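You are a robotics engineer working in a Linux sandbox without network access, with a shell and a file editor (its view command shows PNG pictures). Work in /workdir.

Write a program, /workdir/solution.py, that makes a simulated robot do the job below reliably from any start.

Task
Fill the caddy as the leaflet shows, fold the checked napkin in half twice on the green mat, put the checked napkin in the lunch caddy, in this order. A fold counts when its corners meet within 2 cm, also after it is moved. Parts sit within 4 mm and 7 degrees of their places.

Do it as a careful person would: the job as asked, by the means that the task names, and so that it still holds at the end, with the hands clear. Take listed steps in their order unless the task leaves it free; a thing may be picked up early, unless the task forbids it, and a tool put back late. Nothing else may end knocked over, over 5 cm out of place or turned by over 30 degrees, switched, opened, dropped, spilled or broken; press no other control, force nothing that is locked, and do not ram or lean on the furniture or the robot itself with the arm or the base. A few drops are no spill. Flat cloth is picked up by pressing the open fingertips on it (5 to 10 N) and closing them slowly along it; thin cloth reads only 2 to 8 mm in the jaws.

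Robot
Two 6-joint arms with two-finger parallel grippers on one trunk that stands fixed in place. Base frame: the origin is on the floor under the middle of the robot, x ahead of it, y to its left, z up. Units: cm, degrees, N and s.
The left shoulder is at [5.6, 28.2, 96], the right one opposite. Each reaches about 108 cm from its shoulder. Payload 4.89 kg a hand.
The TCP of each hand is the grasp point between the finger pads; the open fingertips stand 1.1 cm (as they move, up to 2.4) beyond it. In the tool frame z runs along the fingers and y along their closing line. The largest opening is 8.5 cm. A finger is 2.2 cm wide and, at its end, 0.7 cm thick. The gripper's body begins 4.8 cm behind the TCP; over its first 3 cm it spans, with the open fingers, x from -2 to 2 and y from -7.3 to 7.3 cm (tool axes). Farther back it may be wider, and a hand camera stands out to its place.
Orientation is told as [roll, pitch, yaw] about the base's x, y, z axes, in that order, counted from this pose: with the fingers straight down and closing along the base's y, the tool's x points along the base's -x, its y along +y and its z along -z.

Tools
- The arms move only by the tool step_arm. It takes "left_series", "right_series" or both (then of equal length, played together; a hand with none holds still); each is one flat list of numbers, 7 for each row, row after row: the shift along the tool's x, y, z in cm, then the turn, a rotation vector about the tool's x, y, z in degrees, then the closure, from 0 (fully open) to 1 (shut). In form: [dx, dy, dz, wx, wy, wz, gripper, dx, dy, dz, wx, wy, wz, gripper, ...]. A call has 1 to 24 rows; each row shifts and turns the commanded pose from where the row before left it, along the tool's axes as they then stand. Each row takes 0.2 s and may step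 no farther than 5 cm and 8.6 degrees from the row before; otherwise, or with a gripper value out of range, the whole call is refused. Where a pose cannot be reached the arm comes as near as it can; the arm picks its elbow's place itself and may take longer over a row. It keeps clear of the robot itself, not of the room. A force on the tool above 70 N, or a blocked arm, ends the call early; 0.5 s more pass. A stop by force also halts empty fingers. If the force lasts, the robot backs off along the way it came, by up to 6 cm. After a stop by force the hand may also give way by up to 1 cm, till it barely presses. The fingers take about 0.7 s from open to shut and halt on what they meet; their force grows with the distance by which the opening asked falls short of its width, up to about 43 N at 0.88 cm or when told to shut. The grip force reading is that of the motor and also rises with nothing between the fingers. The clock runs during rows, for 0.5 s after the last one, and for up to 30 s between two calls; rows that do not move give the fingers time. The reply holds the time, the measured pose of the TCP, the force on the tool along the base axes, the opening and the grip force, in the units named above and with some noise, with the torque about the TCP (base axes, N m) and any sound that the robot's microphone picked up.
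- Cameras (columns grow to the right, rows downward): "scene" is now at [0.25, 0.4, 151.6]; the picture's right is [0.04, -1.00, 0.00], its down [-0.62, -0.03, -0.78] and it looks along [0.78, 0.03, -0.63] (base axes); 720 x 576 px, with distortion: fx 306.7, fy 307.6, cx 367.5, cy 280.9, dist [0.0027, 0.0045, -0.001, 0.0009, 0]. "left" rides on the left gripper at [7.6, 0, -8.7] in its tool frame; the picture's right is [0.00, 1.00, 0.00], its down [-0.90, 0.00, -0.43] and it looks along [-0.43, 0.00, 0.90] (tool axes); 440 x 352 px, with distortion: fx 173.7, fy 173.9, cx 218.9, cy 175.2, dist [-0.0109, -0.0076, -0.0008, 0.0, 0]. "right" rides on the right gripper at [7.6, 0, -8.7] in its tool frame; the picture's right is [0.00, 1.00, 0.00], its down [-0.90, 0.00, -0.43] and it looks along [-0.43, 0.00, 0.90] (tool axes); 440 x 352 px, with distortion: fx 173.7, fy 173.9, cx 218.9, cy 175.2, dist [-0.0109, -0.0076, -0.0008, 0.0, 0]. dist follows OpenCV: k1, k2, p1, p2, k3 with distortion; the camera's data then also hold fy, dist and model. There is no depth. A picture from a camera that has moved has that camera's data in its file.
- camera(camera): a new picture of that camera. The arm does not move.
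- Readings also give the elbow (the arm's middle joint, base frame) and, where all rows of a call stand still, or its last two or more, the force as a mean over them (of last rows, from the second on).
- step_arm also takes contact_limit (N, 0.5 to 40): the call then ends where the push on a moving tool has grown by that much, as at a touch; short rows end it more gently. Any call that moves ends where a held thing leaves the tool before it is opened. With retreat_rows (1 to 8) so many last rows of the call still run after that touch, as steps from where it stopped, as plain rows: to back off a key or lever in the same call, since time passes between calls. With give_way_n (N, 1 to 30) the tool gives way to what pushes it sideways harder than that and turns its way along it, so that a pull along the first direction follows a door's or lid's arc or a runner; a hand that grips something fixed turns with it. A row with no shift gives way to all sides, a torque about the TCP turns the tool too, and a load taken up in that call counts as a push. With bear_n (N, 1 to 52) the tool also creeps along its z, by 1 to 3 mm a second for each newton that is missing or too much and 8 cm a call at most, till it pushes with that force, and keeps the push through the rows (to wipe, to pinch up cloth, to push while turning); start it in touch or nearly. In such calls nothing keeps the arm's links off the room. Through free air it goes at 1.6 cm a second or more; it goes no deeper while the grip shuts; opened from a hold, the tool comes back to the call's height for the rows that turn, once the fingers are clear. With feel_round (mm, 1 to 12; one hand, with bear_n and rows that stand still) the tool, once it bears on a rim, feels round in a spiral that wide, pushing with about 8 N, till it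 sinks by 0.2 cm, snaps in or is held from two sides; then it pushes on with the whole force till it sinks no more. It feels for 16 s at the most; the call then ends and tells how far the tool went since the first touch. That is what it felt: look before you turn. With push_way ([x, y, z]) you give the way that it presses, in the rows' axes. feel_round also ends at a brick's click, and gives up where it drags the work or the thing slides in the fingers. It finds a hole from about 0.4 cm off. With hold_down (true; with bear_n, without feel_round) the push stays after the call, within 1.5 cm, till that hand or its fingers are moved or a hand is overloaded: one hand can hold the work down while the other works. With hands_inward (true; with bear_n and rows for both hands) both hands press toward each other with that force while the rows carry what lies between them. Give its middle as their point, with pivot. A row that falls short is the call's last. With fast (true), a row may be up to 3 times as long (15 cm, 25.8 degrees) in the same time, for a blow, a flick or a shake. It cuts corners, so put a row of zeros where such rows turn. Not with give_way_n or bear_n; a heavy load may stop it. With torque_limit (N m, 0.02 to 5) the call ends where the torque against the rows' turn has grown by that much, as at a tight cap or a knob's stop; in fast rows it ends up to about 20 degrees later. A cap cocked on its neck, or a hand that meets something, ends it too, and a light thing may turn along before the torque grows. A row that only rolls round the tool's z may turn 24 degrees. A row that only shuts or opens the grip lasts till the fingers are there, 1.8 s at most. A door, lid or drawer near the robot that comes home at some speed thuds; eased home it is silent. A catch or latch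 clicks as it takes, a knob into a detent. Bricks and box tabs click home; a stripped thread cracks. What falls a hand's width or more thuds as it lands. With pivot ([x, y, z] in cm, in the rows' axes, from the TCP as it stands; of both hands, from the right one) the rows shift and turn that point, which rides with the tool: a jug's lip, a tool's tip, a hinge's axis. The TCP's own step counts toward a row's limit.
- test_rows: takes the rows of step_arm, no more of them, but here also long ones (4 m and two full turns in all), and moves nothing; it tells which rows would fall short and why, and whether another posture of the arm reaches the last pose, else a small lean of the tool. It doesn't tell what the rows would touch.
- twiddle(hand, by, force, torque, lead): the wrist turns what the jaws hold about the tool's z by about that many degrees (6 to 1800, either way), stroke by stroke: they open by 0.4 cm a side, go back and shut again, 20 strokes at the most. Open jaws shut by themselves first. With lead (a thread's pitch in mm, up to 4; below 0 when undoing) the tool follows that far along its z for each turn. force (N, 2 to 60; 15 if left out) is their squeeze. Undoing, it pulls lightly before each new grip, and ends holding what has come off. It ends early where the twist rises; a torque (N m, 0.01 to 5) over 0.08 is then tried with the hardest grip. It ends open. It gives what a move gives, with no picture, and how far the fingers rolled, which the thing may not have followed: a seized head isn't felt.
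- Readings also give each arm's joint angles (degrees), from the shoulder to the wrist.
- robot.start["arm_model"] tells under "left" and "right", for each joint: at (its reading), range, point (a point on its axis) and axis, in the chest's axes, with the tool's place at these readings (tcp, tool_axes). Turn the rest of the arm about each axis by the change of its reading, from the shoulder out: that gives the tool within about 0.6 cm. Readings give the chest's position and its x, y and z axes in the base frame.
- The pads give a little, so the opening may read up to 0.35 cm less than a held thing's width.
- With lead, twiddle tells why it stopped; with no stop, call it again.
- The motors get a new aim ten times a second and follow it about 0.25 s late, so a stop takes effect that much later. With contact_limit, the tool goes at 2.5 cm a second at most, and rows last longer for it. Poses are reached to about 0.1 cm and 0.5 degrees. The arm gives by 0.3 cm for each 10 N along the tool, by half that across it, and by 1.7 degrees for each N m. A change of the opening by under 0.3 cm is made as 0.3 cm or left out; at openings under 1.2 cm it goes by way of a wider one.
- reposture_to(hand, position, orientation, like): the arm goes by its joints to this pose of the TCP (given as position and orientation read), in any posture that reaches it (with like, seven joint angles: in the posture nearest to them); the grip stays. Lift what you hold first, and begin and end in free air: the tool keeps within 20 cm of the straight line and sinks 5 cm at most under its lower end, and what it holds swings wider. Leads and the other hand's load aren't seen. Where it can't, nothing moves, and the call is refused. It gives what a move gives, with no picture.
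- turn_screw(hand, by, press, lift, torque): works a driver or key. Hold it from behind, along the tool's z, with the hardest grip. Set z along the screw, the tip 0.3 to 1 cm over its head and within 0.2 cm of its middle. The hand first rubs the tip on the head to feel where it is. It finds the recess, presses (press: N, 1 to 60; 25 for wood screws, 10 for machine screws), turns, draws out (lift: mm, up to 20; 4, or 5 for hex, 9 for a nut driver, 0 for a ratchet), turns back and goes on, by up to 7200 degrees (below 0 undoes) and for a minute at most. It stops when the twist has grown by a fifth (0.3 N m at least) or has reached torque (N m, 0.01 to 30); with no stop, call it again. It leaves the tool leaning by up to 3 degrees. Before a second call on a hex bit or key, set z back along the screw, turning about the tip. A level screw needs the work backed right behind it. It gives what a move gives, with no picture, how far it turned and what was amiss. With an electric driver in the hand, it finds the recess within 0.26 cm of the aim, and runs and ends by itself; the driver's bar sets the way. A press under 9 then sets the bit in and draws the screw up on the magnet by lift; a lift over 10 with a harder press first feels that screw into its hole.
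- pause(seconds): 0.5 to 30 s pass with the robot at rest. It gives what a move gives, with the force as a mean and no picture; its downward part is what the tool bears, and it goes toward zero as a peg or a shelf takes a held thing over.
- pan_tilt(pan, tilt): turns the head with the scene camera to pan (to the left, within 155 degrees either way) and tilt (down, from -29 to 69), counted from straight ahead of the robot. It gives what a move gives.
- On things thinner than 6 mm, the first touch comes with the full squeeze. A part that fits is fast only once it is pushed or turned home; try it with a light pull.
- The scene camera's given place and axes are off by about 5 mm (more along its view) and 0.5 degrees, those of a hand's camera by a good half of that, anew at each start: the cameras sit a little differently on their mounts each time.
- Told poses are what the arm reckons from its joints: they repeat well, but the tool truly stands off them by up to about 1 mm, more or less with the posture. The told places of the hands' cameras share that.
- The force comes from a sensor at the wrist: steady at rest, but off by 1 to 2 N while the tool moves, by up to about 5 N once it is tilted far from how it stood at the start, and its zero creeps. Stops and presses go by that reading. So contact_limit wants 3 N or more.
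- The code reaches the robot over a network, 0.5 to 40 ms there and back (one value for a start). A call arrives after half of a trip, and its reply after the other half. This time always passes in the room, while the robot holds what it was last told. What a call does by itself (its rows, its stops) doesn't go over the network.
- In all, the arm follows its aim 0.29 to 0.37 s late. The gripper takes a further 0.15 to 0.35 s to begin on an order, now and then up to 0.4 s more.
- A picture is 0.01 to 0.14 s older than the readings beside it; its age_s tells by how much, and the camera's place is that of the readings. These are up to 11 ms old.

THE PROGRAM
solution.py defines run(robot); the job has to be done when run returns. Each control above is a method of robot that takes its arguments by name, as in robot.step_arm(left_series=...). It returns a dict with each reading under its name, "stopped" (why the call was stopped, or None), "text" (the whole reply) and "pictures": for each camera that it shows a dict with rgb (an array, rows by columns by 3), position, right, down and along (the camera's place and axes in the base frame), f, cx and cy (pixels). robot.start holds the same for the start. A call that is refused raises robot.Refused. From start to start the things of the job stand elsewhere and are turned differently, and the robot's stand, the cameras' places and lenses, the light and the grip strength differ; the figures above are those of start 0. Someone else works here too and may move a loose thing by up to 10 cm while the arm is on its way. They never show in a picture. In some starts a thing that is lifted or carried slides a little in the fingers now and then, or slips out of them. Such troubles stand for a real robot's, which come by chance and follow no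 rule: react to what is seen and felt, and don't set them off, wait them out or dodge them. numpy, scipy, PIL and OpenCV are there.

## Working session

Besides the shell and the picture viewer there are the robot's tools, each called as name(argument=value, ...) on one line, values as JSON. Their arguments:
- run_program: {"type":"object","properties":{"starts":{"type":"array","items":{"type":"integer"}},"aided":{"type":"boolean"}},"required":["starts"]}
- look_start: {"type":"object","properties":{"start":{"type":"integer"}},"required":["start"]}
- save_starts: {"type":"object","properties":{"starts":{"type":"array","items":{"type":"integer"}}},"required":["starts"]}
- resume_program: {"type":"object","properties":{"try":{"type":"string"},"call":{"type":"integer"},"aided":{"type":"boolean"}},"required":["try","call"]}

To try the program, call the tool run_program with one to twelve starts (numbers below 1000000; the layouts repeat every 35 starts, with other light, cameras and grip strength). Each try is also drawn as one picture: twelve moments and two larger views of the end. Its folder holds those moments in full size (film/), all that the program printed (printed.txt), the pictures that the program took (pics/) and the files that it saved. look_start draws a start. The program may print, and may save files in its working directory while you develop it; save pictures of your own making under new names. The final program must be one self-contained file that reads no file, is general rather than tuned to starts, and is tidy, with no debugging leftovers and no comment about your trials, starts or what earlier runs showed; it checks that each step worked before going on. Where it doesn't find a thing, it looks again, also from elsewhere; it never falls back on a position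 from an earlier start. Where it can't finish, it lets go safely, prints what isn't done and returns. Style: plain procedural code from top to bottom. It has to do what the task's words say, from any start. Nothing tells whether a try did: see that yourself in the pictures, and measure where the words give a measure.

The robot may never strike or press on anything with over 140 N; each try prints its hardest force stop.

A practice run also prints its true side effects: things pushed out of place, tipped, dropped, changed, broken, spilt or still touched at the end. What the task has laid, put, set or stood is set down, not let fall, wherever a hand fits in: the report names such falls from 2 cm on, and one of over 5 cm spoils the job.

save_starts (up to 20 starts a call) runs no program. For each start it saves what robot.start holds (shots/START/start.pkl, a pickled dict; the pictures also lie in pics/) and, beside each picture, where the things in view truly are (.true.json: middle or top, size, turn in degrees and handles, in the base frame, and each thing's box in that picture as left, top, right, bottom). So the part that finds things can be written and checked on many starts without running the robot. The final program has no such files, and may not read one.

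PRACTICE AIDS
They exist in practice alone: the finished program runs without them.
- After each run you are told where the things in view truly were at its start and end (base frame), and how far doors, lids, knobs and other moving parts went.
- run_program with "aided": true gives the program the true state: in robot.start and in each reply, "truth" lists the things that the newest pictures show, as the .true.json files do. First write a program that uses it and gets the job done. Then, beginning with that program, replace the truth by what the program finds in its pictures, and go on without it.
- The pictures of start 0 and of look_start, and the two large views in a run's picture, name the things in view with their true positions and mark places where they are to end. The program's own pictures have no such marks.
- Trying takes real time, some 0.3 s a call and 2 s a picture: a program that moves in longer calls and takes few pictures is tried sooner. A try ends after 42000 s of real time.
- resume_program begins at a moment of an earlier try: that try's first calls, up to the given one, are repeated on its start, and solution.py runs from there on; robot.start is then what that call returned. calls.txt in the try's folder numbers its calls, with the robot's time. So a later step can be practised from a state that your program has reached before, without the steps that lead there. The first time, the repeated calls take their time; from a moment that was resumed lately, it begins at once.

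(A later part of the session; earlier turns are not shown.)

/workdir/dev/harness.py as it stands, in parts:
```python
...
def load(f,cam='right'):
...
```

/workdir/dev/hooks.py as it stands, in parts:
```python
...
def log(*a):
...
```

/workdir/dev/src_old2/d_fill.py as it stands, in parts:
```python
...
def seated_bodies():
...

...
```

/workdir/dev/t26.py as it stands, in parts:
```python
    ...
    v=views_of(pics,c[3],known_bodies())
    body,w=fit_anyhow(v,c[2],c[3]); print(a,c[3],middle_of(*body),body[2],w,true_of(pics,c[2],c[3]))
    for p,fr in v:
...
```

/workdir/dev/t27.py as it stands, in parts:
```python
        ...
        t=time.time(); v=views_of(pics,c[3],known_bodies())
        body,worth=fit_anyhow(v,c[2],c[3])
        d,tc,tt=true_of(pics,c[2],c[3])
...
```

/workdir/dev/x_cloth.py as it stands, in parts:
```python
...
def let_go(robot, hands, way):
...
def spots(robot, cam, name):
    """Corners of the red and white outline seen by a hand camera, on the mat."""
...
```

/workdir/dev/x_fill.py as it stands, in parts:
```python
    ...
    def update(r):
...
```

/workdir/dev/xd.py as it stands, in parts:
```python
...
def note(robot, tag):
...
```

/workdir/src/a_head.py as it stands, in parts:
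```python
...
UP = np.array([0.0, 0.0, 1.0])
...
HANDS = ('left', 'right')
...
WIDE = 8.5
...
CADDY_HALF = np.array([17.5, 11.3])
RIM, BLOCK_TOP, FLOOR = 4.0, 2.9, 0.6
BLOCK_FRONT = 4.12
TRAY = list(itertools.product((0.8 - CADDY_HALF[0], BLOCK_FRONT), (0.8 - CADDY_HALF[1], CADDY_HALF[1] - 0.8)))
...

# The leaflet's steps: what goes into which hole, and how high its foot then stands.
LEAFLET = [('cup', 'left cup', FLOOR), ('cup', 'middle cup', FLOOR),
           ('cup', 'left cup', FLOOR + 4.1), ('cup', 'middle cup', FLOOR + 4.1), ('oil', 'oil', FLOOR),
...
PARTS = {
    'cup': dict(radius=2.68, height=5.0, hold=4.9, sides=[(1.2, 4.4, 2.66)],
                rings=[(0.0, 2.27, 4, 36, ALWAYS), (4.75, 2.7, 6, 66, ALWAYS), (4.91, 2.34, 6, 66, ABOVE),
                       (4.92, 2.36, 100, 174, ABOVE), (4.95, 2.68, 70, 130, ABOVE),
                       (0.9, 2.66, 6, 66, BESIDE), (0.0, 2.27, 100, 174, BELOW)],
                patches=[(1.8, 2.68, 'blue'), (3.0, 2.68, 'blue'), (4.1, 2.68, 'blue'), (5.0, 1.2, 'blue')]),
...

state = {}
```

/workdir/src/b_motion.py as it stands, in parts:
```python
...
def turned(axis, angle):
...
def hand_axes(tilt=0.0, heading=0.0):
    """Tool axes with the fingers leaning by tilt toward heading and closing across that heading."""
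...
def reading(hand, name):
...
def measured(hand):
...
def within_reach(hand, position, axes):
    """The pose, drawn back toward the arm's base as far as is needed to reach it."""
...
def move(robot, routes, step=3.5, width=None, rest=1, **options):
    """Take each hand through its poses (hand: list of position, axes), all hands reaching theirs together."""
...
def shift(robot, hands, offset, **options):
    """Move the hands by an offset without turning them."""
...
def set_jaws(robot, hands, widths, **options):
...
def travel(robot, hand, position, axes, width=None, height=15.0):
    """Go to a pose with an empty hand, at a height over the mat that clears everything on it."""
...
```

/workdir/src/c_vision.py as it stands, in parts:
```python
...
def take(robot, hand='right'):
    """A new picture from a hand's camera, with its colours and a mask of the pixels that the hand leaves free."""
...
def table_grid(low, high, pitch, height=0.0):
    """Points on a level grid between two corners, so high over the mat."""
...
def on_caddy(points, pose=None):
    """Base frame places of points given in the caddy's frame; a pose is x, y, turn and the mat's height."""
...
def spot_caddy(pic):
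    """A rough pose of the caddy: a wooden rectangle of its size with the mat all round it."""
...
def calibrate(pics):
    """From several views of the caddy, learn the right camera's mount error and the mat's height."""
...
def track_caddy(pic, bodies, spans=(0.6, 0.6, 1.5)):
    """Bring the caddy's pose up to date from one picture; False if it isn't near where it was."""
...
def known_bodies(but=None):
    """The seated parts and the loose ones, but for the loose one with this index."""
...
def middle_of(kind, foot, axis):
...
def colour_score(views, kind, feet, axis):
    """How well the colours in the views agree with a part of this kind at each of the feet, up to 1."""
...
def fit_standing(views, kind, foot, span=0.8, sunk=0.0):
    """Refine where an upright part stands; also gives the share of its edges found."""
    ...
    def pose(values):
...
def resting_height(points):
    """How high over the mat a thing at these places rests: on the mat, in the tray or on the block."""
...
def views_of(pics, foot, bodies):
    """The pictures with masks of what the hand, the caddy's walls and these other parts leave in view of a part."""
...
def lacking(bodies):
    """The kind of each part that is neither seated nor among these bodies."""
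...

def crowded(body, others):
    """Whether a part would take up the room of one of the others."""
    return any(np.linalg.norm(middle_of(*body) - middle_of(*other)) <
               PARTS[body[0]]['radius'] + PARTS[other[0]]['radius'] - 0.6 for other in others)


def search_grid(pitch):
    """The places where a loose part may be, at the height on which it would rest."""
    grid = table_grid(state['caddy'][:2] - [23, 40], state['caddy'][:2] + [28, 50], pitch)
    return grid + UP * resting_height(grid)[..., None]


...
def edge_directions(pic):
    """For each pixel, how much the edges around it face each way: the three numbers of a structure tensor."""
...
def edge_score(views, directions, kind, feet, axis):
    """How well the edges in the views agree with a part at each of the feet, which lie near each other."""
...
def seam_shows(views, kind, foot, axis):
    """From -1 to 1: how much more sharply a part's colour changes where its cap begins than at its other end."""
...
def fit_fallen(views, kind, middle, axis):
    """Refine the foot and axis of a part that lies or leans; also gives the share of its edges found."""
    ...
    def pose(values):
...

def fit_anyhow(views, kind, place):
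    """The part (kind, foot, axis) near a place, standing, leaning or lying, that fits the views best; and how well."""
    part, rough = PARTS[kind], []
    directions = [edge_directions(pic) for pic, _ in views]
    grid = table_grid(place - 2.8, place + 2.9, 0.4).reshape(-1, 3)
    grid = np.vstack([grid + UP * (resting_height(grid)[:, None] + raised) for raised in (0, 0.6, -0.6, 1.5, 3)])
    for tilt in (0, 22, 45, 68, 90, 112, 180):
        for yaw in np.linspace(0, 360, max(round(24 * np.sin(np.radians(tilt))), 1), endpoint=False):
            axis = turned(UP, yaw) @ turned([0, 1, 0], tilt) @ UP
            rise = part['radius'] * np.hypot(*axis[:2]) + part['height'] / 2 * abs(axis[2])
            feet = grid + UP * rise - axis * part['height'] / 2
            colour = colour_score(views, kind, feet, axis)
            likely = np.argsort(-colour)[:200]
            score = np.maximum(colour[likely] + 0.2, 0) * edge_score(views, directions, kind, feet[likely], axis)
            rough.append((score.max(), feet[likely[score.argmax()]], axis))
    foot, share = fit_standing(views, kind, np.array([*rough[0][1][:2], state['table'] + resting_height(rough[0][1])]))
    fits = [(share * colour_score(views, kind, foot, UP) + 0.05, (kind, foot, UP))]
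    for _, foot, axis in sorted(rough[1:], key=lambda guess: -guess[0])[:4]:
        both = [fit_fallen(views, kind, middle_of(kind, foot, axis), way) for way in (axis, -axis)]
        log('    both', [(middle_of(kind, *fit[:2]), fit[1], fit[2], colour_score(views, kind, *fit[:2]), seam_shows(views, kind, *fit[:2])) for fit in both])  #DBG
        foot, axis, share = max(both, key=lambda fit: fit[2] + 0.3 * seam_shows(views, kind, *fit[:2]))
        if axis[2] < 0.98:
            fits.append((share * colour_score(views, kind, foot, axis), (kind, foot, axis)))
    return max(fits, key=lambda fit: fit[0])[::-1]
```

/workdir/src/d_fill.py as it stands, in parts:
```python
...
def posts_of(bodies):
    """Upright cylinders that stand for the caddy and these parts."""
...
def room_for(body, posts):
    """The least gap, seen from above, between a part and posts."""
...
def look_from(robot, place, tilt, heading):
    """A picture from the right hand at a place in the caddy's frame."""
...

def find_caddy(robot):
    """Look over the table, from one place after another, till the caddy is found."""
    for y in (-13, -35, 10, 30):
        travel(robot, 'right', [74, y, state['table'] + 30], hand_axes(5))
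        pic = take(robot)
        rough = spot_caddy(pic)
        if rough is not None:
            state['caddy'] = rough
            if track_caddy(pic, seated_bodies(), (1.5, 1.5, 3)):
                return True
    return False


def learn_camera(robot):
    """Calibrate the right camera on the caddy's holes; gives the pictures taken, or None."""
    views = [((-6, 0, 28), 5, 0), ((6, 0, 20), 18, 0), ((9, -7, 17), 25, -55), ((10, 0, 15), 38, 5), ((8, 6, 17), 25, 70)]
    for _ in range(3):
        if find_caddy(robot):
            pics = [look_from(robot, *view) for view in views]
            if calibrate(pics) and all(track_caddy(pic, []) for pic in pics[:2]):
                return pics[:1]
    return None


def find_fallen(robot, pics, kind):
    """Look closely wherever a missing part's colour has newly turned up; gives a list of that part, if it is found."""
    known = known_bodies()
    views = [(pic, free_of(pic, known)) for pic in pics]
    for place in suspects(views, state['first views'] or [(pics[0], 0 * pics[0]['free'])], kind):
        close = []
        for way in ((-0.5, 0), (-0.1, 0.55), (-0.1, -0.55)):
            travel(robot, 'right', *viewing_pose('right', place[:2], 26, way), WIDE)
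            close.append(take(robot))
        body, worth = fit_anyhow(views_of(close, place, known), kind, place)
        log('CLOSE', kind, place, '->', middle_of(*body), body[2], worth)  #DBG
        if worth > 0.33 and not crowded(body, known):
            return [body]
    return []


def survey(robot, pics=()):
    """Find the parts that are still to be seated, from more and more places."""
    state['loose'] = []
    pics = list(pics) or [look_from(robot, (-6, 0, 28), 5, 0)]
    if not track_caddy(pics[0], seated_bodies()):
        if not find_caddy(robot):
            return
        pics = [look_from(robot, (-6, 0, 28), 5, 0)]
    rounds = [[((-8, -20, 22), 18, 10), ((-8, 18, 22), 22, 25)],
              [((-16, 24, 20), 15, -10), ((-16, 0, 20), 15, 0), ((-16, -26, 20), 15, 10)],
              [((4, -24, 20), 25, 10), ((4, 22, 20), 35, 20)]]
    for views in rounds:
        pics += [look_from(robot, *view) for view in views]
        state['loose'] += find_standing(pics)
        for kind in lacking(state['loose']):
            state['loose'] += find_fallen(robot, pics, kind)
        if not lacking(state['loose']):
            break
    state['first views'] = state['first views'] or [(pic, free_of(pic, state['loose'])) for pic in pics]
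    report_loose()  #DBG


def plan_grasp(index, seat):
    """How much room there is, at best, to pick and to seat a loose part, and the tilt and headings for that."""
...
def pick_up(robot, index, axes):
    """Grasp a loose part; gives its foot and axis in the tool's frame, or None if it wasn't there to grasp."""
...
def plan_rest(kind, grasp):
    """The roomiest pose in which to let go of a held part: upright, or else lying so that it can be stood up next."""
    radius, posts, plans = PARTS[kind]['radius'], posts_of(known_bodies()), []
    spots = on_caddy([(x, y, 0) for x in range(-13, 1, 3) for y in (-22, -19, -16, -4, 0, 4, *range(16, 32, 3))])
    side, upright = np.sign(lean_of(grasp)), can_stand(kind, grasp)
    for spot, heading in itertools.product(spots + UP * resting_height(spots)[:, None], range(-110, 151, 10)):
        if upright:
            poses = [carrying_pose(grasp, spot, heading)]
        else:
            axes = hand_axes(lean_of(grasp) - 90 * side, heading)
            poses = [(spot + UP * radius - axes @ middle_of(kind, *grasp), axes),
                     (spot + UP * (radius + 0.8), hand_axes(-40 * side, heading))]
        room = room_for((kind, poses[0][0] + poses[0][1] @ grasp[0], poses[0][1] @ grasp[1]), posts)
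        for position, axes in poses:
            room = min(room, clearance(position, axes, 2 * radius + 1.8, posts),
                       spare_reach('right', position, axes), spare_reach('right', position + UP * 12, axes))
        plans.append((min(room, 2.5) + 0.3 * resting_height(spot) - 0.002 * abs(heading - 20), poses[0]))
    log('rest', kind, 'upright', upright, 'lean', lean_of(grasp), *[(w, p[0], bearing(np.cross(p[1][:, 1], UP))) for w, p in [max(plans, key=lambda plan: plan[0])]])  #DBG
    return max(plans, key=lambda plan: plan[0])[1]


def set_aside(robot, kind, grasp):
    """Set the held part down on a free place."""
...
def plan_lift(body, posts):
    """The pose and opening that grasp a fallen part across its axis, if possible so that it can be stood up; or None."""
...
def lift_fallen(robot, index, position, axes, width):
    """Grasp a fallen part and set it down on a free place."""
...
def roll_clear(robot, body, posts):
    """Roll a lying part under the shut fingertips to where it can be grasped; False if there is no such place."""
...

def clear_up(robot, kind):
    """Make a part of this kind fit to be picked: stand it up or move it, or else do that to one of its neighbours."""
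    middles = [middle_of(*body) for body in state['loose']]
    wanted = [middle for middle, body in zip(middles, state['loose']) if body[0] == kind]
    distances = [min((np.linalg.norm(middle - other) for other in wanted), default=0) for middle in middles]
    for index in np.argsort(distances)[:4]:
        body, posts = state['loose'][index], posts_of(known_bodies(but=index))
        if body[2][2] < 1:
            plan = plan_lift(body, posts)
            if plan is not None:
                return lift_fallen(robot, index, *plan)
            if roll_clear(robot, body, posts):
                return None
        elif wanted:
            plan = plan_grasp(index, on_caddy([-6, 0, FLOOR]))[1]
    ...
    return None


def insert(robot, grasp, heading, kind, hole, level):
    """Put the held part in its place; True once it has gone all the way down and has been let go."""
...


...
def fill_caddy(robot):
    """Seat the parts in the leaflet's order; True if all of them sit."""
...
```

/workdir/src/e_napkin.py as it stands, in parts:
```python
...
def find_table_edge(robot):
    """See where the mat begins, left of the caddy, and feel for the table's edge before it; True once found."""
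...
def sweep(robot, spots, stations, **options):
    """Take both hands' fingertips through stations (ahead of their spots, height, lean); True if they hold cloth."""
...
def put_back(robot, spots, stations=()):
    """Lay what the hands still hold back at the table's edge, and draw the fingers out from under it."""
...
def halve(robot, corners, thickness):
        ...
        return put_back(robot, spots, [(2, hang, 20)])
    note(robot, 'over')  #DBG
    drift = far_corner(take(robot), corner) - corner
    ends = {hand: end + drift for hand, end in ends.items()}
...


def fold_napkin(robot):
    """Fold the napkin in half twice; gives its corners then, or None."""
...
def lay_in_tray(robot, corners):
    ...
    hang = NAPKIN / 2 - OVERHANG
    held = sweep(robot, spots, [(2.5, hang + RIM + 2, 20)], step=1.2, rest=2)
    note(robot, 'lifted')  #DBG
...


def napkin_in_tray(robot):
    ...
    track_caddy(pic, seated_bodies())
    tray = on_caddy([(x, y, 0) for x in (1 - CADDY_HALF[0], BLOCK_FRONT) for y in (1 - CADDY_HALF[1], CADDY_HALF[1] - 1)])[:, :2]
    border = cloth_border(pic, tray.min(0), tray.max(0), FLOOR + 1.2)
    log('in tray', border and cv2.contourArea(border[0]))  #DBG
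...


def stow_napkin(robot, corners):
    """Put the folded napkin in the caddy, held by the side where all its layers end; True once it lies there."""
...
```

View /workdir/dev/a.png

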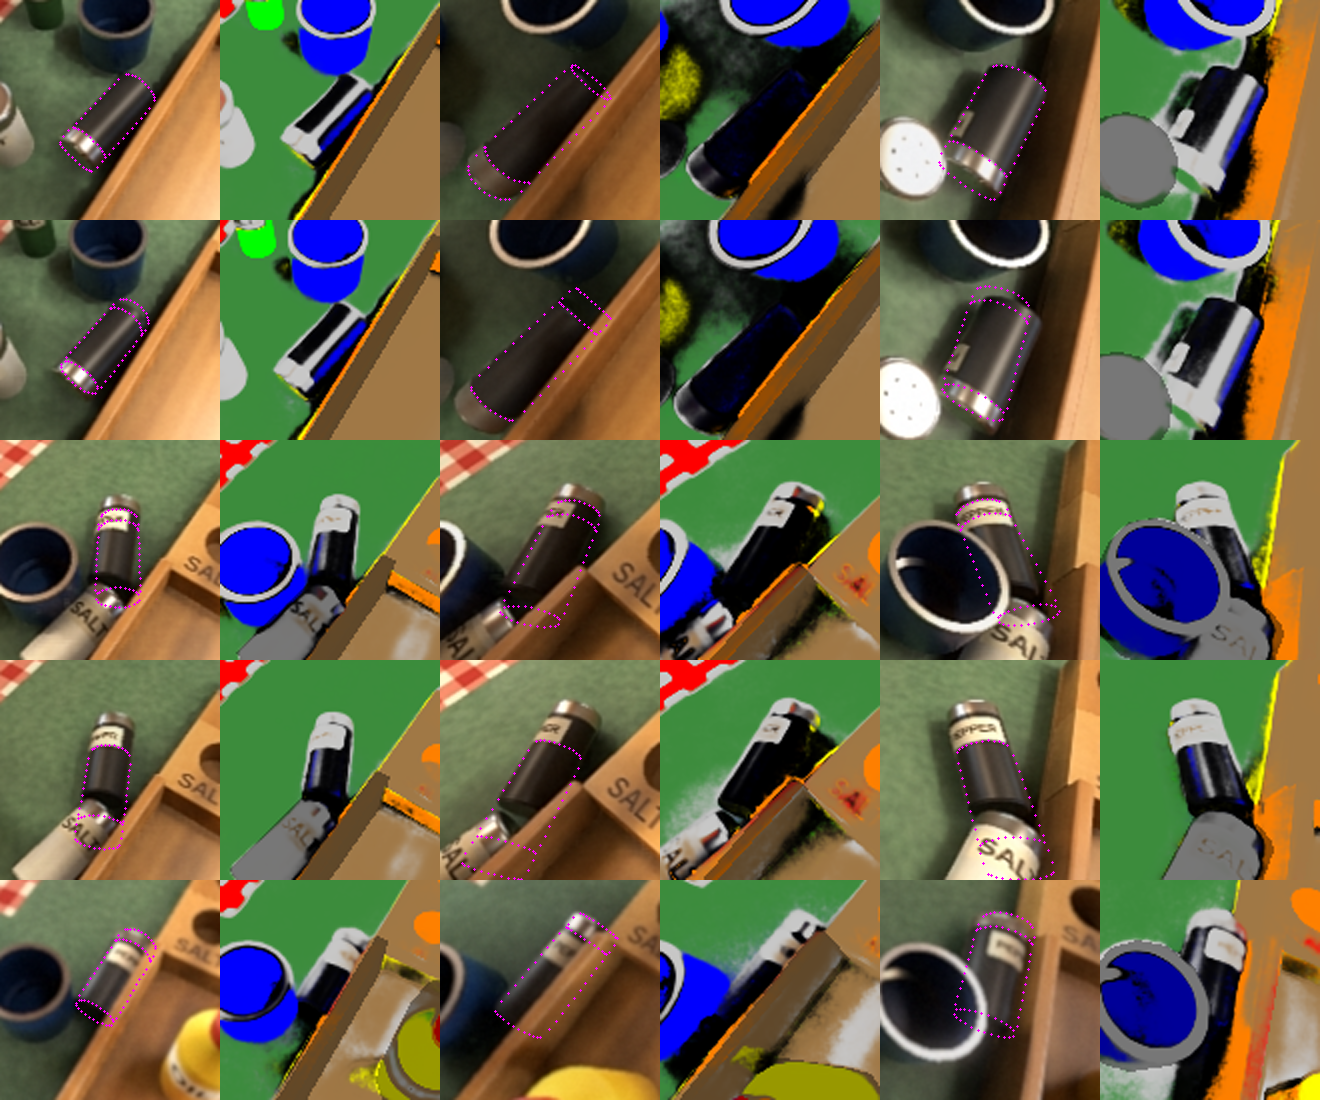

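```bash
cd /workdir; cat dev/xt.py dev/xt2.py; sed -n '/DATA/,$p' runs/029_start403/log.txt | grep -E 'LIFT|ROLL|rest |STOP|STRAYED|HEARD|LOOSE' | cut -c1-330 | head -20
```

```text
def topple(robot, count, seed):
    rng = np.random.default_rng(seed)
    order = rng.permutation(len(LEAFLET))[:count]
    for k in order:
        kind, hole, level = LEAFLET[k]
        seat = seat_of(hole, FLOOR)
        keep = state['loose']
        plan = max([plan_grasp(i, seat) for i, b in enumerate(state['loose']) if b[0] == kind], key=lambda o: o[0])[1]
        if plan is None: continue
        index, tilt, heading, seat_heading = plan
        start = state['loose'][index][1]
        grasp = pick_up(robot, index, hand_axes(tilt, heading))
        if grasp is None: continue
        share = rng.choice([0.0, 0.0, rng.uniform(0.1, 0.75), rng.uniform(0.1, 0.75), rng.uniform(0.1, 0.75)])
        goal = start + (on_caddy([0, 0, 0]) - start) * share * 1.3
        goal[2] = state['table'] + 4
        if not carry(robot, kind, grasp, goal, heading): continue
        p, A = measured('right')
        ang = rng.uniform(0, 360)
        R = turned(turned(UP, ang)[:, 0], rng.uniform(28, 36) + 10 * (kind == 'cup'))
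        move(robot, {'right': [within_reach('right', p, R @ A)]})
        set_jaws(robot, ['right'], [WIDE, WIDE])
        shift(robot, ['right'], UP * 4)
        log('TOPPLED', kind, goal)
        state['loose'] = [b for b in state['loose'] if np.linalg.norm(b[1][:2] - goal[:2]) > 9] + [b for b in state['loose'] if np.linalg.norm(b[1][:2] - goal[:2]) <= 9]


def seed_of(robot):
    return int(robot.start['pictures']['scene']['rgb'].astype(int).sum() % 100000)


def do_job(robot):
    move(robot, {'left': [([58, 50, 104], hand_axes())]})
    pics = learn_camera(robot)
    survey(robot, pics)
    topple(robot, 3, seed_of(robot))
    robot.pause(seconds=3)
    log('DATA')
    for _ in range(8):
        survey(robot)
        fallen = [b[0] for b in state['loose'] if b[2][2] < 1]
        if not fallen: break
        clear_up(robot, fallen[0])
    return f"lacking {lacking(state['loose'])} fallen {fallen}" if fallen or lacking(state['loose']) else None
 90  174.9 LOOSE ((oil [ 78.72 -20.03] 1.00) (cup [67.9  21.39] 1.00) (dill [77.07 21.71] 1.00) (cup [ 80.47 -28.97] 1.00) (cup [ 70.14 -19.61] 1.00) (cup [79.18 14.45] 1.00) (salt [74.42 10.87] 0.06) (pepper [81.93 10.85] 0.03) (matches [ 71.66 -25.04] 0.02))
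 96  192.5 rest cup upright True lean 32.20 (2.68 [70.34 -2.96 79.39] 20.00)
127  255.4 LOOSE ((oil [ 78.72 -20.03] 1.00) (cup [67.87 21.38] 1.00) (dill [77.07 21.72] 1.00) (cup [ 80.48 -28.97] 1.00) (cup [ 70.14 -19.62] 1.00) (cup [70.16 -2.88] 1.00) (salt [74.42 10.99] 0.05) (pepper [85.1  12.33] -0.01) (matches [ 71.66 -25.02] 0.02))
132  272.6 rest dill upright True lean 20.10 (2.68 [76.42  1.06 80.05] 20.00)
173  352.5 LOOSE ((oil [ 78.73 -20.02] 1.00) (cup [67.89 21.39] 1.00) (cup [ 80.48 -28.95] 1.00) (cup [ 70.15 -19.61] 1.00) (cup [70.18 -2.87] 1.00) (salt [74.42 10.98] 0.05) (pepper [85.1  12.35] -0.02) (matches [ 71.65 -25.05] 0.02))
178  364.5 rest cup upright True lean 20.00 (2.62 [79.37 -2.94 79.39] 20.00)
226  459.9 LOOSE ((oil [ 78.71 -20.02] 1.00) (cup [ 80.47 -28.95] 1.00) (cup [ 70.14 -19.59] 1.00) (cup [70.16 -2.87] 1.00) (cup [79.34 -2.82] 1.00) (salt [74.4  10.97] 0.05) (pepper [85.06 12.35] -0.01) (matches [ 71.63 -25.04] 0.03))
231  471.5 rest cup upright True lean 20.40 (2.62 [79.33 -2.93 79.92] 20.00)
232  477.0 STRAYED right [-0.01  0.01 -0.51] ()
277  564.7 LOOSE ((oil [ 78.73 -20.02] 1.00) (cup [ 80.47 -28.97] 1.00) (cup [ 70.14 -19.61] 1.00) (cup [70.16 -2.88] 1.00) (cup [79.27 -2.86] 1.00) (salt [74.42 10.97] 0.07) (pepper [80.73 10.06] 0.00) (matches [ 71.65 -25.05] 0.03))
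277  564.7 LIFT pepper [84.55 12.3  76.95] heading 25.99 z [ 0.29 -0.01 -0.96] y [-0.43  0.89 -0.14] 4.02
282  575.6 rest pepper upright False lean 104.95 (2.36 [68.09 18.15 76.95] -50.00)
330  674.7 LOOSE ((oil [ 78.71 -20.02] 1.00) (cup [ 80.47 -28.95] 1.00) (cup [ 70.14 -19.6 ] 1.00) (cup [70.17 -2.86] 1.00) (cup [79.27 -2.86] 1.00) (salt [74.42 10.97] 0.06) (pepper [66.15 20.69] -0.00) (matches [ 71.63 -25.04] 0.02))
330  674.7 ROLL salt [ 0.14  0.99 -0.  ]
385  780.2 LOOSE ((oil [ 78.72 -20.03] 1.00) (cup [ 80.47 -28.96] 1.00) (cup [ 70.13 -19.62] 1.00) (cup [70.16 -2.88] 1.00) (cup [79.25 -2.85] 1.00) (salt [74.69 12.88] 0.06) (pepper [66.28 20.75] 0.15) (matches [ 71.63 -25.04] 0.02))
385  780.2 LIFT salt [77.62 12.72 76.95] heading -10.48 z [ 0.4 -0.2 -0.9] y [ 0.18  0.97 -0.14] 4.92
390  791.8 rest salt upright False lean 111.71 (0.17 [76.5  12.89 76.96] 130.00)
437  888.7 LOOSE ((oil [ 78.71 -20.02] 1.00) (cup [ 80.47 -28.94] 1.00) (cup [ 70.14 -19.6 ] 1.00) (cup [70.17 -2.88] 1.00) (cup [79.26 -2.87] 1.00) (salt [78.15 10.45] 0.07) (pepper [66.08 20.84] -0.03) (matches [ 71.64 -25.05] 0.03))
437  888.7 LIFT salt [75.39 13.63 76.71] heading -50.00 z [ 0.27 -0.32 -0.91] y [0.77 0.64 0.  ] 4.92
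442  900.9 rest salt upright True lean -61.15 (2.32 [73.76 26.87 78.15] -70.00)
```

```bash
cd /workdir; cat > dev/ed.py <<'E'
def sub(f,a,b):
    f='/workdir/src/'+f; s=open(f).read(); assert s.count(a)==1,(f,a,s.count(a)); open(f,'w').write(s.replace(a,b))
def between(f,a,b,new):
    f='/workdir/src/'+f; s=open(f).read(); i=s.index(a); j=s.index(b,i+1) if b else len(s); open(f,'w').write(s[:i]+new+s[j:])
E
python - <<'E'
exec(open('/workdir/dev/ed.py').read())
between('c_vision.py','def crowded','def search_grid','''def gap_between(body, other):
    """Roughly how far apart two parts are; below zero if they would overlap."""
    cores, radii = [], [PARTS[some[0]]['radius'] for some in (body, other)]
    for (kind, foot, axis), radius in zip((body, other), radii):
        cores.append(foot + axis * np.linspace(radius, PARTS[kind]['height'] - radius, 5)[:, None])
    return np.linalg.norm(cores[0][:, None] - cores[1], axis=2).min() - sum(radii)


def crowded(body, others):
    return any(gap_between(body, other) < -0.6 for other in others)


''')
between('c_vision.py','def fit_anyhow',None,'''def rough_poses(views, kind, place):
    """For each of many axes, upright first: how well a part near a place agrees with the views, its foot, the axis."""
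    part, poses = PARTS[kind], []
    directions = [edge_directions(pic) for pic, _ in views]
    grid = table_grid(place - 2.8, place + 2.9, 0.4).reshape(-1, 3)
    grid = np.vstack([grid + UP * (resting_height(grid)[:, None] + raised) for raised in (0, 0.6, -0.6, 1.5, 3)])
    for tilt in (0, 22, 45, 68, 90, 112, 180):
        for yaw in np.linspace(0, 360, max(round(24 * np.sin(np.radians(tilt))), 1), endpoint=False):
            axis = turned(UP, yaw) @ turned([0, 1, 0], tilt) @ UP
            rise = part['radius'] * np.hypot(*axis[:2]) + part['height'] / 2 * abs(axis[2])
            feet = grid + UP * rise - axis * part['height'] / 2
            colour = colour_score(views, kind, feet, axis)
            likely = np.argsort(-colour)[:400]
            score = np.maximum(colour[likely] + 0.4, 0) * edge_score(views, directions, kind, feet[likely], axis)
            poses.append((score.max(), feet[likely[score.argmax()]], axis))
    return poses


def fit_anyhow(views, kind, place):
    """How well, at best, a part that stands, leans or lies near a place fits the views; and its kind, foot and axis."""
    (_, foot, _), *fallen = rough_poses(views, kind, place)
    foot, share = fit_standing(views, kind, np.array([*foot[:2], state['table'] + resting_height(foot)]))
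    fits = [(foot, UP, share + 0.1)]
    for _, foot, axis in sorted(fallen, key=lambda pose: -pose[0])[:6]:
        both = [fit_fallen(views, kind, middle_of(kind, foot, axis), way) for way in (axis, -axis)]
        log('    both', [(middle_of(kind, *fit[:2]), fit[1], fit[2], colour_score(views, kind, *fit[:2]), seam_shows(views, kind, *fit[:2])) for fit in both])  #DBG
        fit = max(both, key=lambda fit: fit[2] + 0.3 * seam_shows(views, kind, *fit[:2]))
        if fit[1][2] < 0.98:
            fits.append(fit)
    return max([(share * np.sqrt(max(colour_score(views, kind, foot, axis), 0)), (kind, foot, axis))
                for foot, axis, share in fits if not crowded((kind, foot, axis), known_bodies())],
               key=lambda fit: fit[0], default=(0, None))
''')
between('d_fill.py',"        body, worth = fit_anyhow","    return []","""        views = views_of(close, place, known)
        worth, body = fit_anyhow(views, kind, place)
        log('CLOSE', kind, place, '->', *((middle_of(*body), body[2]) if body else (place * 0, UP)), float(worth))  #DBG
        if worth > 0.33 and kind == max(lacking(state['loose']), key=lambda some: colour_score(views, some, *body[1:])):
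            return [body]
""")
between('d_fill.py','def clear_up','def insert','''def shift_part(robot, index):
    """Move a loose part to a free place, standing it up if it has fallen; False if it can't be got at."""
    body, posts = state['loose'][index], posts_of(known_bodies(but=index))
    if body[2][2] < 1:
        plan = plan_lift(body, posts)
        if plan is None:
            return roll_clear(robot, body, posts)
        lift_fallen(robot, index, *plan)
    else:
        plan = plan_grasp(index, on_caddy([-6, 0, FLOOR]))[1]
        grasp = plan and pick_up(robot, index, hand_axes(*plan[1:3]))
        if grasp:
            set_aside(robot, body[0], grasp)
    return plan is not None


def clear_up(robot, kind):
    """Make a part of this kind fit to be picked: shift it, or else the nearest part that is in its way."""
    wanted = [body for body in state['loose'] if body[0] == kind]
    gaps = [min((gap_between(body, other) for other in wanted), default=np.inf) for body in state['loose']]
    for index in np.argsort(gaps):
        if gaps[index] < 5 and shift_part(robot, index):
            break


''')
sub('d_fill.py',"""        room = room_for((kind, poses[0][0] + poses[0][1] @ grasp[0], poses[0][1] @ grasp[1]), posts)
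""","""        body = (kind, poses[0][0] + poses[0][1] @ grasp[0], poses[0][1] @ grasp[1])
        room, apart = room_for(body, posts), min([6] + [gap_between(body, other) for other in state['loose']])
""")
sub('d_fill.py',"min(room, 2.5) + 0.3 * resting_height(spot) - 0.002","min(room, 2.5) + 0.1 * apart + 0.3 * resting_height(spot) - 0.002")
E
sed -i 's/body,worth=fit_anyhow(v,c\[2\],c\[3\])/worth,body=fit_anyhow(v,c[2],c[3]); body=body or (c[2],c[3],UP)/' dev/t27.py; sed -i 's/body,w=fit_anyhow/w,body=fit_anyhow/' dev/t26.py
(python dev/t27.py runs/029_start40[125] runs/030_start411 > /tmp/a.txt &  python dev/t27.py runs/029_start403 > /tmp/b.txt; wait); cat /tmp/a.txt; grep -v -e matches -e cup /tmp/b.txt
```

```text
029_start401 61 pepper TRUE worth 0.40 col 0.32 err [-0.   0.1 -0.1] tilt 90 89 yaw 172 10s
029_start401 68 pepper TRUE worth 0.26 col 0.28 err [-0.2  0.6 -1. ] tilt 92 89 yaw 169 9s
029_start401 81 pepper TRUE worth 0.37 col 0.31 err [-0.   0.1 -0.1] tilt 90 89 yaw 172 9s
029_start401 88 pepper false worth 0.19 col 0.24 err  tilt 95  yaw 88 9s
029_start401 94 pepper false worth 0.12 col 0.19 err  tilt 43  yaw -159 11s
029_start401 106 pepper TRUE worth 0.37 col 0.31 err [-0.   0.1 -0.1] tilt 90 89 yaw 172 9s
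029_start401 113 pepper false worth 0.20 col 0.24 err  tilt 95  yaw 87 8s
029_start401 119 pepper false worth 0.09 col 0.12 err  tilt 42  yaw -164 8s
029_start402 60 oil TRUE worth 0.80 col 0.95 err [ 0.1  0.1 -0.1] tilt 73 73 yaw -90 8s
029_start402 66 dill TRUE worth 0.64 col 0.76 err [ 0.  -0.  -0.1] tilt 90 89 yaw -123 8s
029_start402 90 dill TRUE worth 0.64 col 0.77 err [ 0.  -0.  -0.1] tilt 90 89 yaw -123 8s
029_start402 115 dill TRUE worth 0.66 col 0.71 err [ 0.1 -0.1 -0.1] tilt 91 89 yaw -70 9s
029_start405 60 pepper TRUE worth 0.45 col 0.57 err [ 0.  -0.2  0.1] tilt 88 89 yaw -0 8s
029_start405 72 pepper TRUE worth 0.37 col 0.66 err [-0.1 -0.4 -0.3] tilt 93 89 yaw 6 8s
029_start405 78 pepper false worth 0.25 col 0.47 err  tilt 89  yaw 180 8s
029_start405 85 pepper false worth 0.16 col 0.18 err  tilt 66  yaw -179 9s
029_start405 95 pepper TRUE worth 0.40 col 0.55 err [ 0.  -0.2  0.1] tilt 88 89 yaw -1 8s
029_start405 101 pepper false worth 0.13 col 0.13 err  tilt 115  yaw -1 8s
029_start405 108 pepper false worth 0.19 col 0.44 err  tilt 79  yaw 174 9s
030_start411 90 salt TRUE worth 0.64 col 0.69 err [-0.1  0.  -0. ] tilt 0 0 yaw 0 9s
030_start411 99 pepper TRUE worth 0.69 col 0.80 err [-0.2  0.  -0. ] tilt 0 0 yaw 0 8s
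030_start411 108 matches TRUE worth 1.03 col 1.00 err [-0.1  0.  -0.1] tilt 0 0 yaw 0 7s
030_start411 117 oil TRUE worth 0.77 col 0.90 err [-0.1  0.1 -0. ] tilt 0 0 yaw 0 7s
030_start411 127 dill TRUE worth 0.76 col 0.87 err [-0.1  0.1 -0. ] tilt 0 0 yaw 0 7s
029_start403 23 salt false worth 0.13 col 0.11 err  tilt 66  yaw 91 10s
029_start403 29 salt false worth 0.17 col 0.15 err  tilt 78  yaw -172 9s
029_start403 35 salt TRUE worth 0.61 col 0.56 err [-0.1  0.  -0.1] tilt 0 0 yaw 0 8s
029_start403 78 salt TRUE worth 0.66 col 0.84 err [-0.1  0.1 -0.2] tilt 88 89 yaw -8 10s
029_start403 84 pepper TRUE worth 0.40 col 0.60 err [-0.1  0.1 -0.3] tilt 92 89 yaw 26 10s
029_start403 115 salt TRUE worth 0.71 col 0.89 err [-0.1  0.1 -0.2] tilt 87 89 yaw -8 7s
029_start403 121 pepper TRUE worth 0.53 col 0.75 err [-1.1 -0.5 -0.3] tilt 94 89 yaw 27 7s
029_start403 150 salt TRUE worth 0.69 col 0.85 err [-0.1  0.1 -0.2] tilt 88 89 yaw -8 7s
029_start403 156 pepper TRUE worth 0.49 col 0.79 err [-0.8 -0.6 -0.6] tilt 84 89 yaw 33 8s
029_start403 203 salt TRUE worth 0.66 col 0.83 err [-0.1  0.1 -0.2] tilt 88 89 yaw -8 8s
029_start403 209 pepper TRUE worth 0.47 col 0.75 err [-1.1 -0.4 -0.2] tilt 93 89 yaw 27 9s
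029_start403 255 salt TRUE worth 0.67 col 0.85 err [-0.1  0.1 -0.2] tilt 87 89 yaw -8 8s
029_start403 261 pepper TRUE worth 0.51 col 0.76 err [-1.2 -0.5 -0.3] tilt 91 89 yaw 27 7s
029_start403 307 salt TRUE worth 0.61 col 0.83 err [-0.1  0.1 -0.2] tilt 88 89 yaw -8 8s
029_start403 313 pepper TRUE worth 0.55 col 0.58 err [-0.1  0.1 -0.3] tilt 91 89 yaw -50 7s
029_start403 362 salt TRUE worth 0.59 col 0.76 err [-0.1  0.  -0.3] tilt 88 89 yaw -9 7s
029_start403 368 pepper TRUE worth 0.53 col 0.58 err [-0.1  0.1 -0.2] tilt 91 89 yaw -50 7s
029_start403 415 salt TRUE worth 0.52 col 0.71 err [-0.2  0.1 -0.2] tilt 91 89 yaw 130 5s
029_start403 421 pepper TRUE worth 0.57 col 0.58 err [-0.1  0.  -0.2] tilt 90 89 yaw -50 5s
```

```bash
cd /workdir; python - <<'E'
exec(open('/workdir/dev/ed.py').read())
between('e_napkin.py',"    held = sweep(robot, spots, [(2.5","    note(robot, 'over')  #DBG\n    sweep(robot, ends, [(hang, hang + FLOOR","""    high = hang + RIM + 2
    if not sweep(robot, spots, [(2.5, high, 20)], step=1.2, rest=2):
        return put_back(robot, spots)
    note(robot, 'lifted')  #DBG
    track_caddy(take(robot), seated_bodies())
    middle = np.mean(list(spots.values()), axis=0)
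    ends = {hand: on_caddy([-10.8, spot[1] - middle[1], 0])[:2] for hand, spot in spots.items()}
    if not sweep(robot, ends, [(hang, high, 20)], step=2.0, rest=2):
        return put_back(robot, spots, [(hang, high, 20), (hang, hang + 0.6, 20)])
""")
sub('e_napkin.py',"""    tray = on_caddy([(x, y, 0) for x in (1 - CADDY_HALF[0], BLOCK_FRONT) for y in (1 - CADDY_HALF[1], CADDY_HALF[1] - 1)])[:, :2]
""","""    tray = on_caddy([(x, y, 0) for x, y in TRAY])[:, :2]
""")
between('z_run.py','def do_job',None,'''def let_go(robot):
    """Set down whatever the hands still hold, and raise them clear."""
    for hand in HANDS:
        width = reading(hand, 'grip_width')
        if width > 0.06 and reading(hand, 'gripper_force') > 5:
            shift(robot, [hand], UP * (state['table'] + 3 - measured(hand)[0][2]), step=0.5, rest=0, contact_limit=4)
            set_jaws(robot, [hand], [min(width + 1.5, WIDE)] * 2)
        position, axes = measured(hand)
        if position[2] < state['table'] + 12:
            move(robot, {hand: [within_reach(hand, [*position[:2], state['table'] + 17], axes)]}, step=2.0)


def do_job(robot, undone):
    """Take the steps in their order, and strike each one off the list once it is seen to have worked."""
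    move(robot, {'left': [([58, 50, 104], hand_axes())]})
    if not fill_caddy(robot):
        return
    undone.pop(0)
    corners = fold_napkin(robot) if find_table_edge(robot) else None
    if corners is None:
        return
    undone.pop(0)
    if stow_napkin(robot, corners):
        undone.pop(0)


def run(robot):
    state.update({'reply': robot.start, 'width': {hand: WIDE for hand in HANDS}, 'mount': np.zeros(6), 'table': 74.0,
                  'mat colour': np.array([120, 145, 105], np.float32), 'caddy': None, 'seated': 0, 'loose': [],
                  'first views': []})
    undone = ['filling the caddy', 'folding the napkin', 'putting the napkin in the caddy']
    try:
        do_job(robot, undone)
    except (robot.Refused, ValueError) as trouble:
        print(f'Stopped: {trouble}')
        if isinstance(trouble, ValueError): import traceback; log(traceback.format_exc())  #DBG
    let_go(robot)
    print(f'Not done: {", ".join(undone)}.' if undone else 'Done.')
''')
between('d_fill.py','def find_caddy','def learn_camera','''def find_caddy(robot):
    """Look over the table, from one place after another, till the caddy is found."""
    for y in (-13, -35, 10, 30) * 2:
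        state['caddy'] = None
        travel(robot, 'right', [74, y, state['table'] + 30], hand_axes(5))
        pic = take(robot)
        state['caddy'] = spot_caddy(pic)
        if state['caddy'] is not None and track_caddy(pic, seated_bodies(), (1.5, 1.5, 3)):
            return
    raise NotFound('the caddy is nowhere to be seen')


''')
between('d_fill.py','def learn_camera','def find_fallen','''def learn_camera(robot):
    """Calibrate the right camera on the caddy's holes; gives the first picture taken, which overlooks the caddy."""
    views = [OVERVIEW, ((6, 0, 20), 18, 0), ((9, -7, 17), 25, -55), ((10, 0, 15), 38, 5), ((8, 6, 17), 25, 70)]
    for _ in range(3):
        find_caddy(robot)
        pics = [look_from(robot, *view) for view in views]
        if calibrate(pics) and all(track_caddy(pic, []) for pic in pics[:2]):
            return pics[0]
    raise NotFound("the caddy's holes can't be made out")


''')
between('d_fill.py','def survey','    rounds = ','''def survey(robot, overview=None):
    """Find the parts that are still to be seated, from more and more places."""
    state['loose'] = []
    pics = [overview or look_from(robot, *OVERVIEW)]
    if not track_caddy(pics[0], seated_bodies()):
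        find_caddy(robot)
        pics = [look_from(robot, *OVERVIEW)]
''')
sub('d_fill.py',"""    pics = learn_camera(robot)
    if pics is None:
        return False
    survey(robot, pics)
""","""    survey(robot, learn_camera(robot))
""")
sub('a_head.py',"\nstate = {}\n","\nstate = {}\n\n\nclass NotFound(Exception):\n    \"\"\"Something that the job can't do without wasn't found, however often it was looked for.\"\"\"\n")
sub('a_head.py',"\n# The leaflet's steps","\n# The right hand's place, in that frame, its tilt and its heading for a picture of the whole caddy.\nOVERVIEW = ((-6, 0, 28), 5, 0)\n\n# The leaflet's steps")
sub('z_run.py',"except (robot.Refused, ValueError) as trouble:","except (robot.Refused, NotFound) as trouble:")
sub('z_run.py',"        if isinstance(trouble, ValueError): import traceback; log(traceback.format_exc())  #DBG\n","")
s=open('/workdir/dev/xt2.py').read().replace('def do_job(robot):','def do_job(robot, undone):').replace("    return f\"lacking","    undone[:] = [] if not (fallen or lacking(state['loose'])) else [f\"lacking").replace("fallen {fallen}\" if fallen or lacking(state['loose']) else None","fallen {fallen}\"]")
open('/workdir/dev/xt2.py','w').write(s)
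E
tail -3 dev/xt2.py; dev/mk.sh dev dev/xd.py dev/xt.py dev/xt2.py; grep -n 'gripper_force' runs/027_start302/*.txt | head -3; python - <<'E'
import pickle,glob
for f in sorted(glob.glob('/workdir/runs/026_*/c*.pkl'))[20:110:2]:
    r=pickle.load(open(f,'rb'))['r']; print((r['left_grip_width'],r['left_gripper_force'],r['right_grip_width'],r['right_gripper_force']),end=' ')
E
```

```text
        if not fallen: break
        clear_up(robot, fallen[0])
    undone[:] = [] if not (fallen or lacking(state['loose'])) else [f"lacking {lacking(state['loose'])} fallen {fallen}"]
1656 solution.py
(8.52, 0.0, 7.17, 0.1) (8.52, 0.0, 5.37, 31.9) (8.52, 0.1, 5.76, 0.1) (8.52, 0.1, 3.84, 18.9) (8.52, 0.1, 4.89, 0.0) (8.52, 0.1, 3.12, 25.4) (8.52, 0.0, 4.92, 0.0) (8.52, 0.1, 3.12, 26.2) (8.52, 0.2, 4.92, 0.1) (8.52, 0.1, 3.12, 26.0) (8.52, 0.1, 5.01, 0.0) (8.52, 0.0, 3.24, 26.1) (8.52, 0.0, 8.52, 0.0) (8.52, 0.1, 8.52, 0.0) (6.03, 0.0, 6.03, 0.1) (0.15, 32.5, 0.15, 32.7) (0.15, 32.7, 0.15, 33.3) (0.15, 32.7, 0.15, 32.3) (1.77, 0.0, 1.77, 0.1) (8.52, 0.0, 8.52, 0.0) (8.52, 0.1, 8.52, 0.1) (6.0, 0.0, 6.03, 0.0) (0.15, 32.7, 0.15, 32.9) (0.15, 32.7, 0.15, 33.2) (0.15, 32.8, 0.15, 33.1) (1.77, 0.1, 1.77, 0.1) (8.52, 0.0, 8.52, 0.1) (8.52, 0.1, 8.52, 0.1) (6.03, 0.2, 6.03, 0.0) (0.21, 32.7, 0.24, 33.0) (0.21, 33.0, 0.21, 32.8) (0.21, 32.3, 0.21, 33.3) (8.52, 0.1, 8.52, 0.0) (8.52, 0.1, 8.52, 0.0) (8.52, 0.1, 8.52, 0.1) (8.52, 0.1, 8.52, 0.0) (8.52, 0.2, 8.52, 0.0) (8.52, 0.1, 7.25, 0.1) (8.52, 0.1, 6.24, 0.0) (8.52, 0.1, 7.25, 0.1) (8.52, 0.1, 5.33, 33.2) (8.52, 0.1, 6.31, 0.1) (8.52, 0.0, 7.25, 0.1) (8.52, 0.1, 6.31, 0.1) (8.52, 0.1, 7.25, 0.1) 
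```

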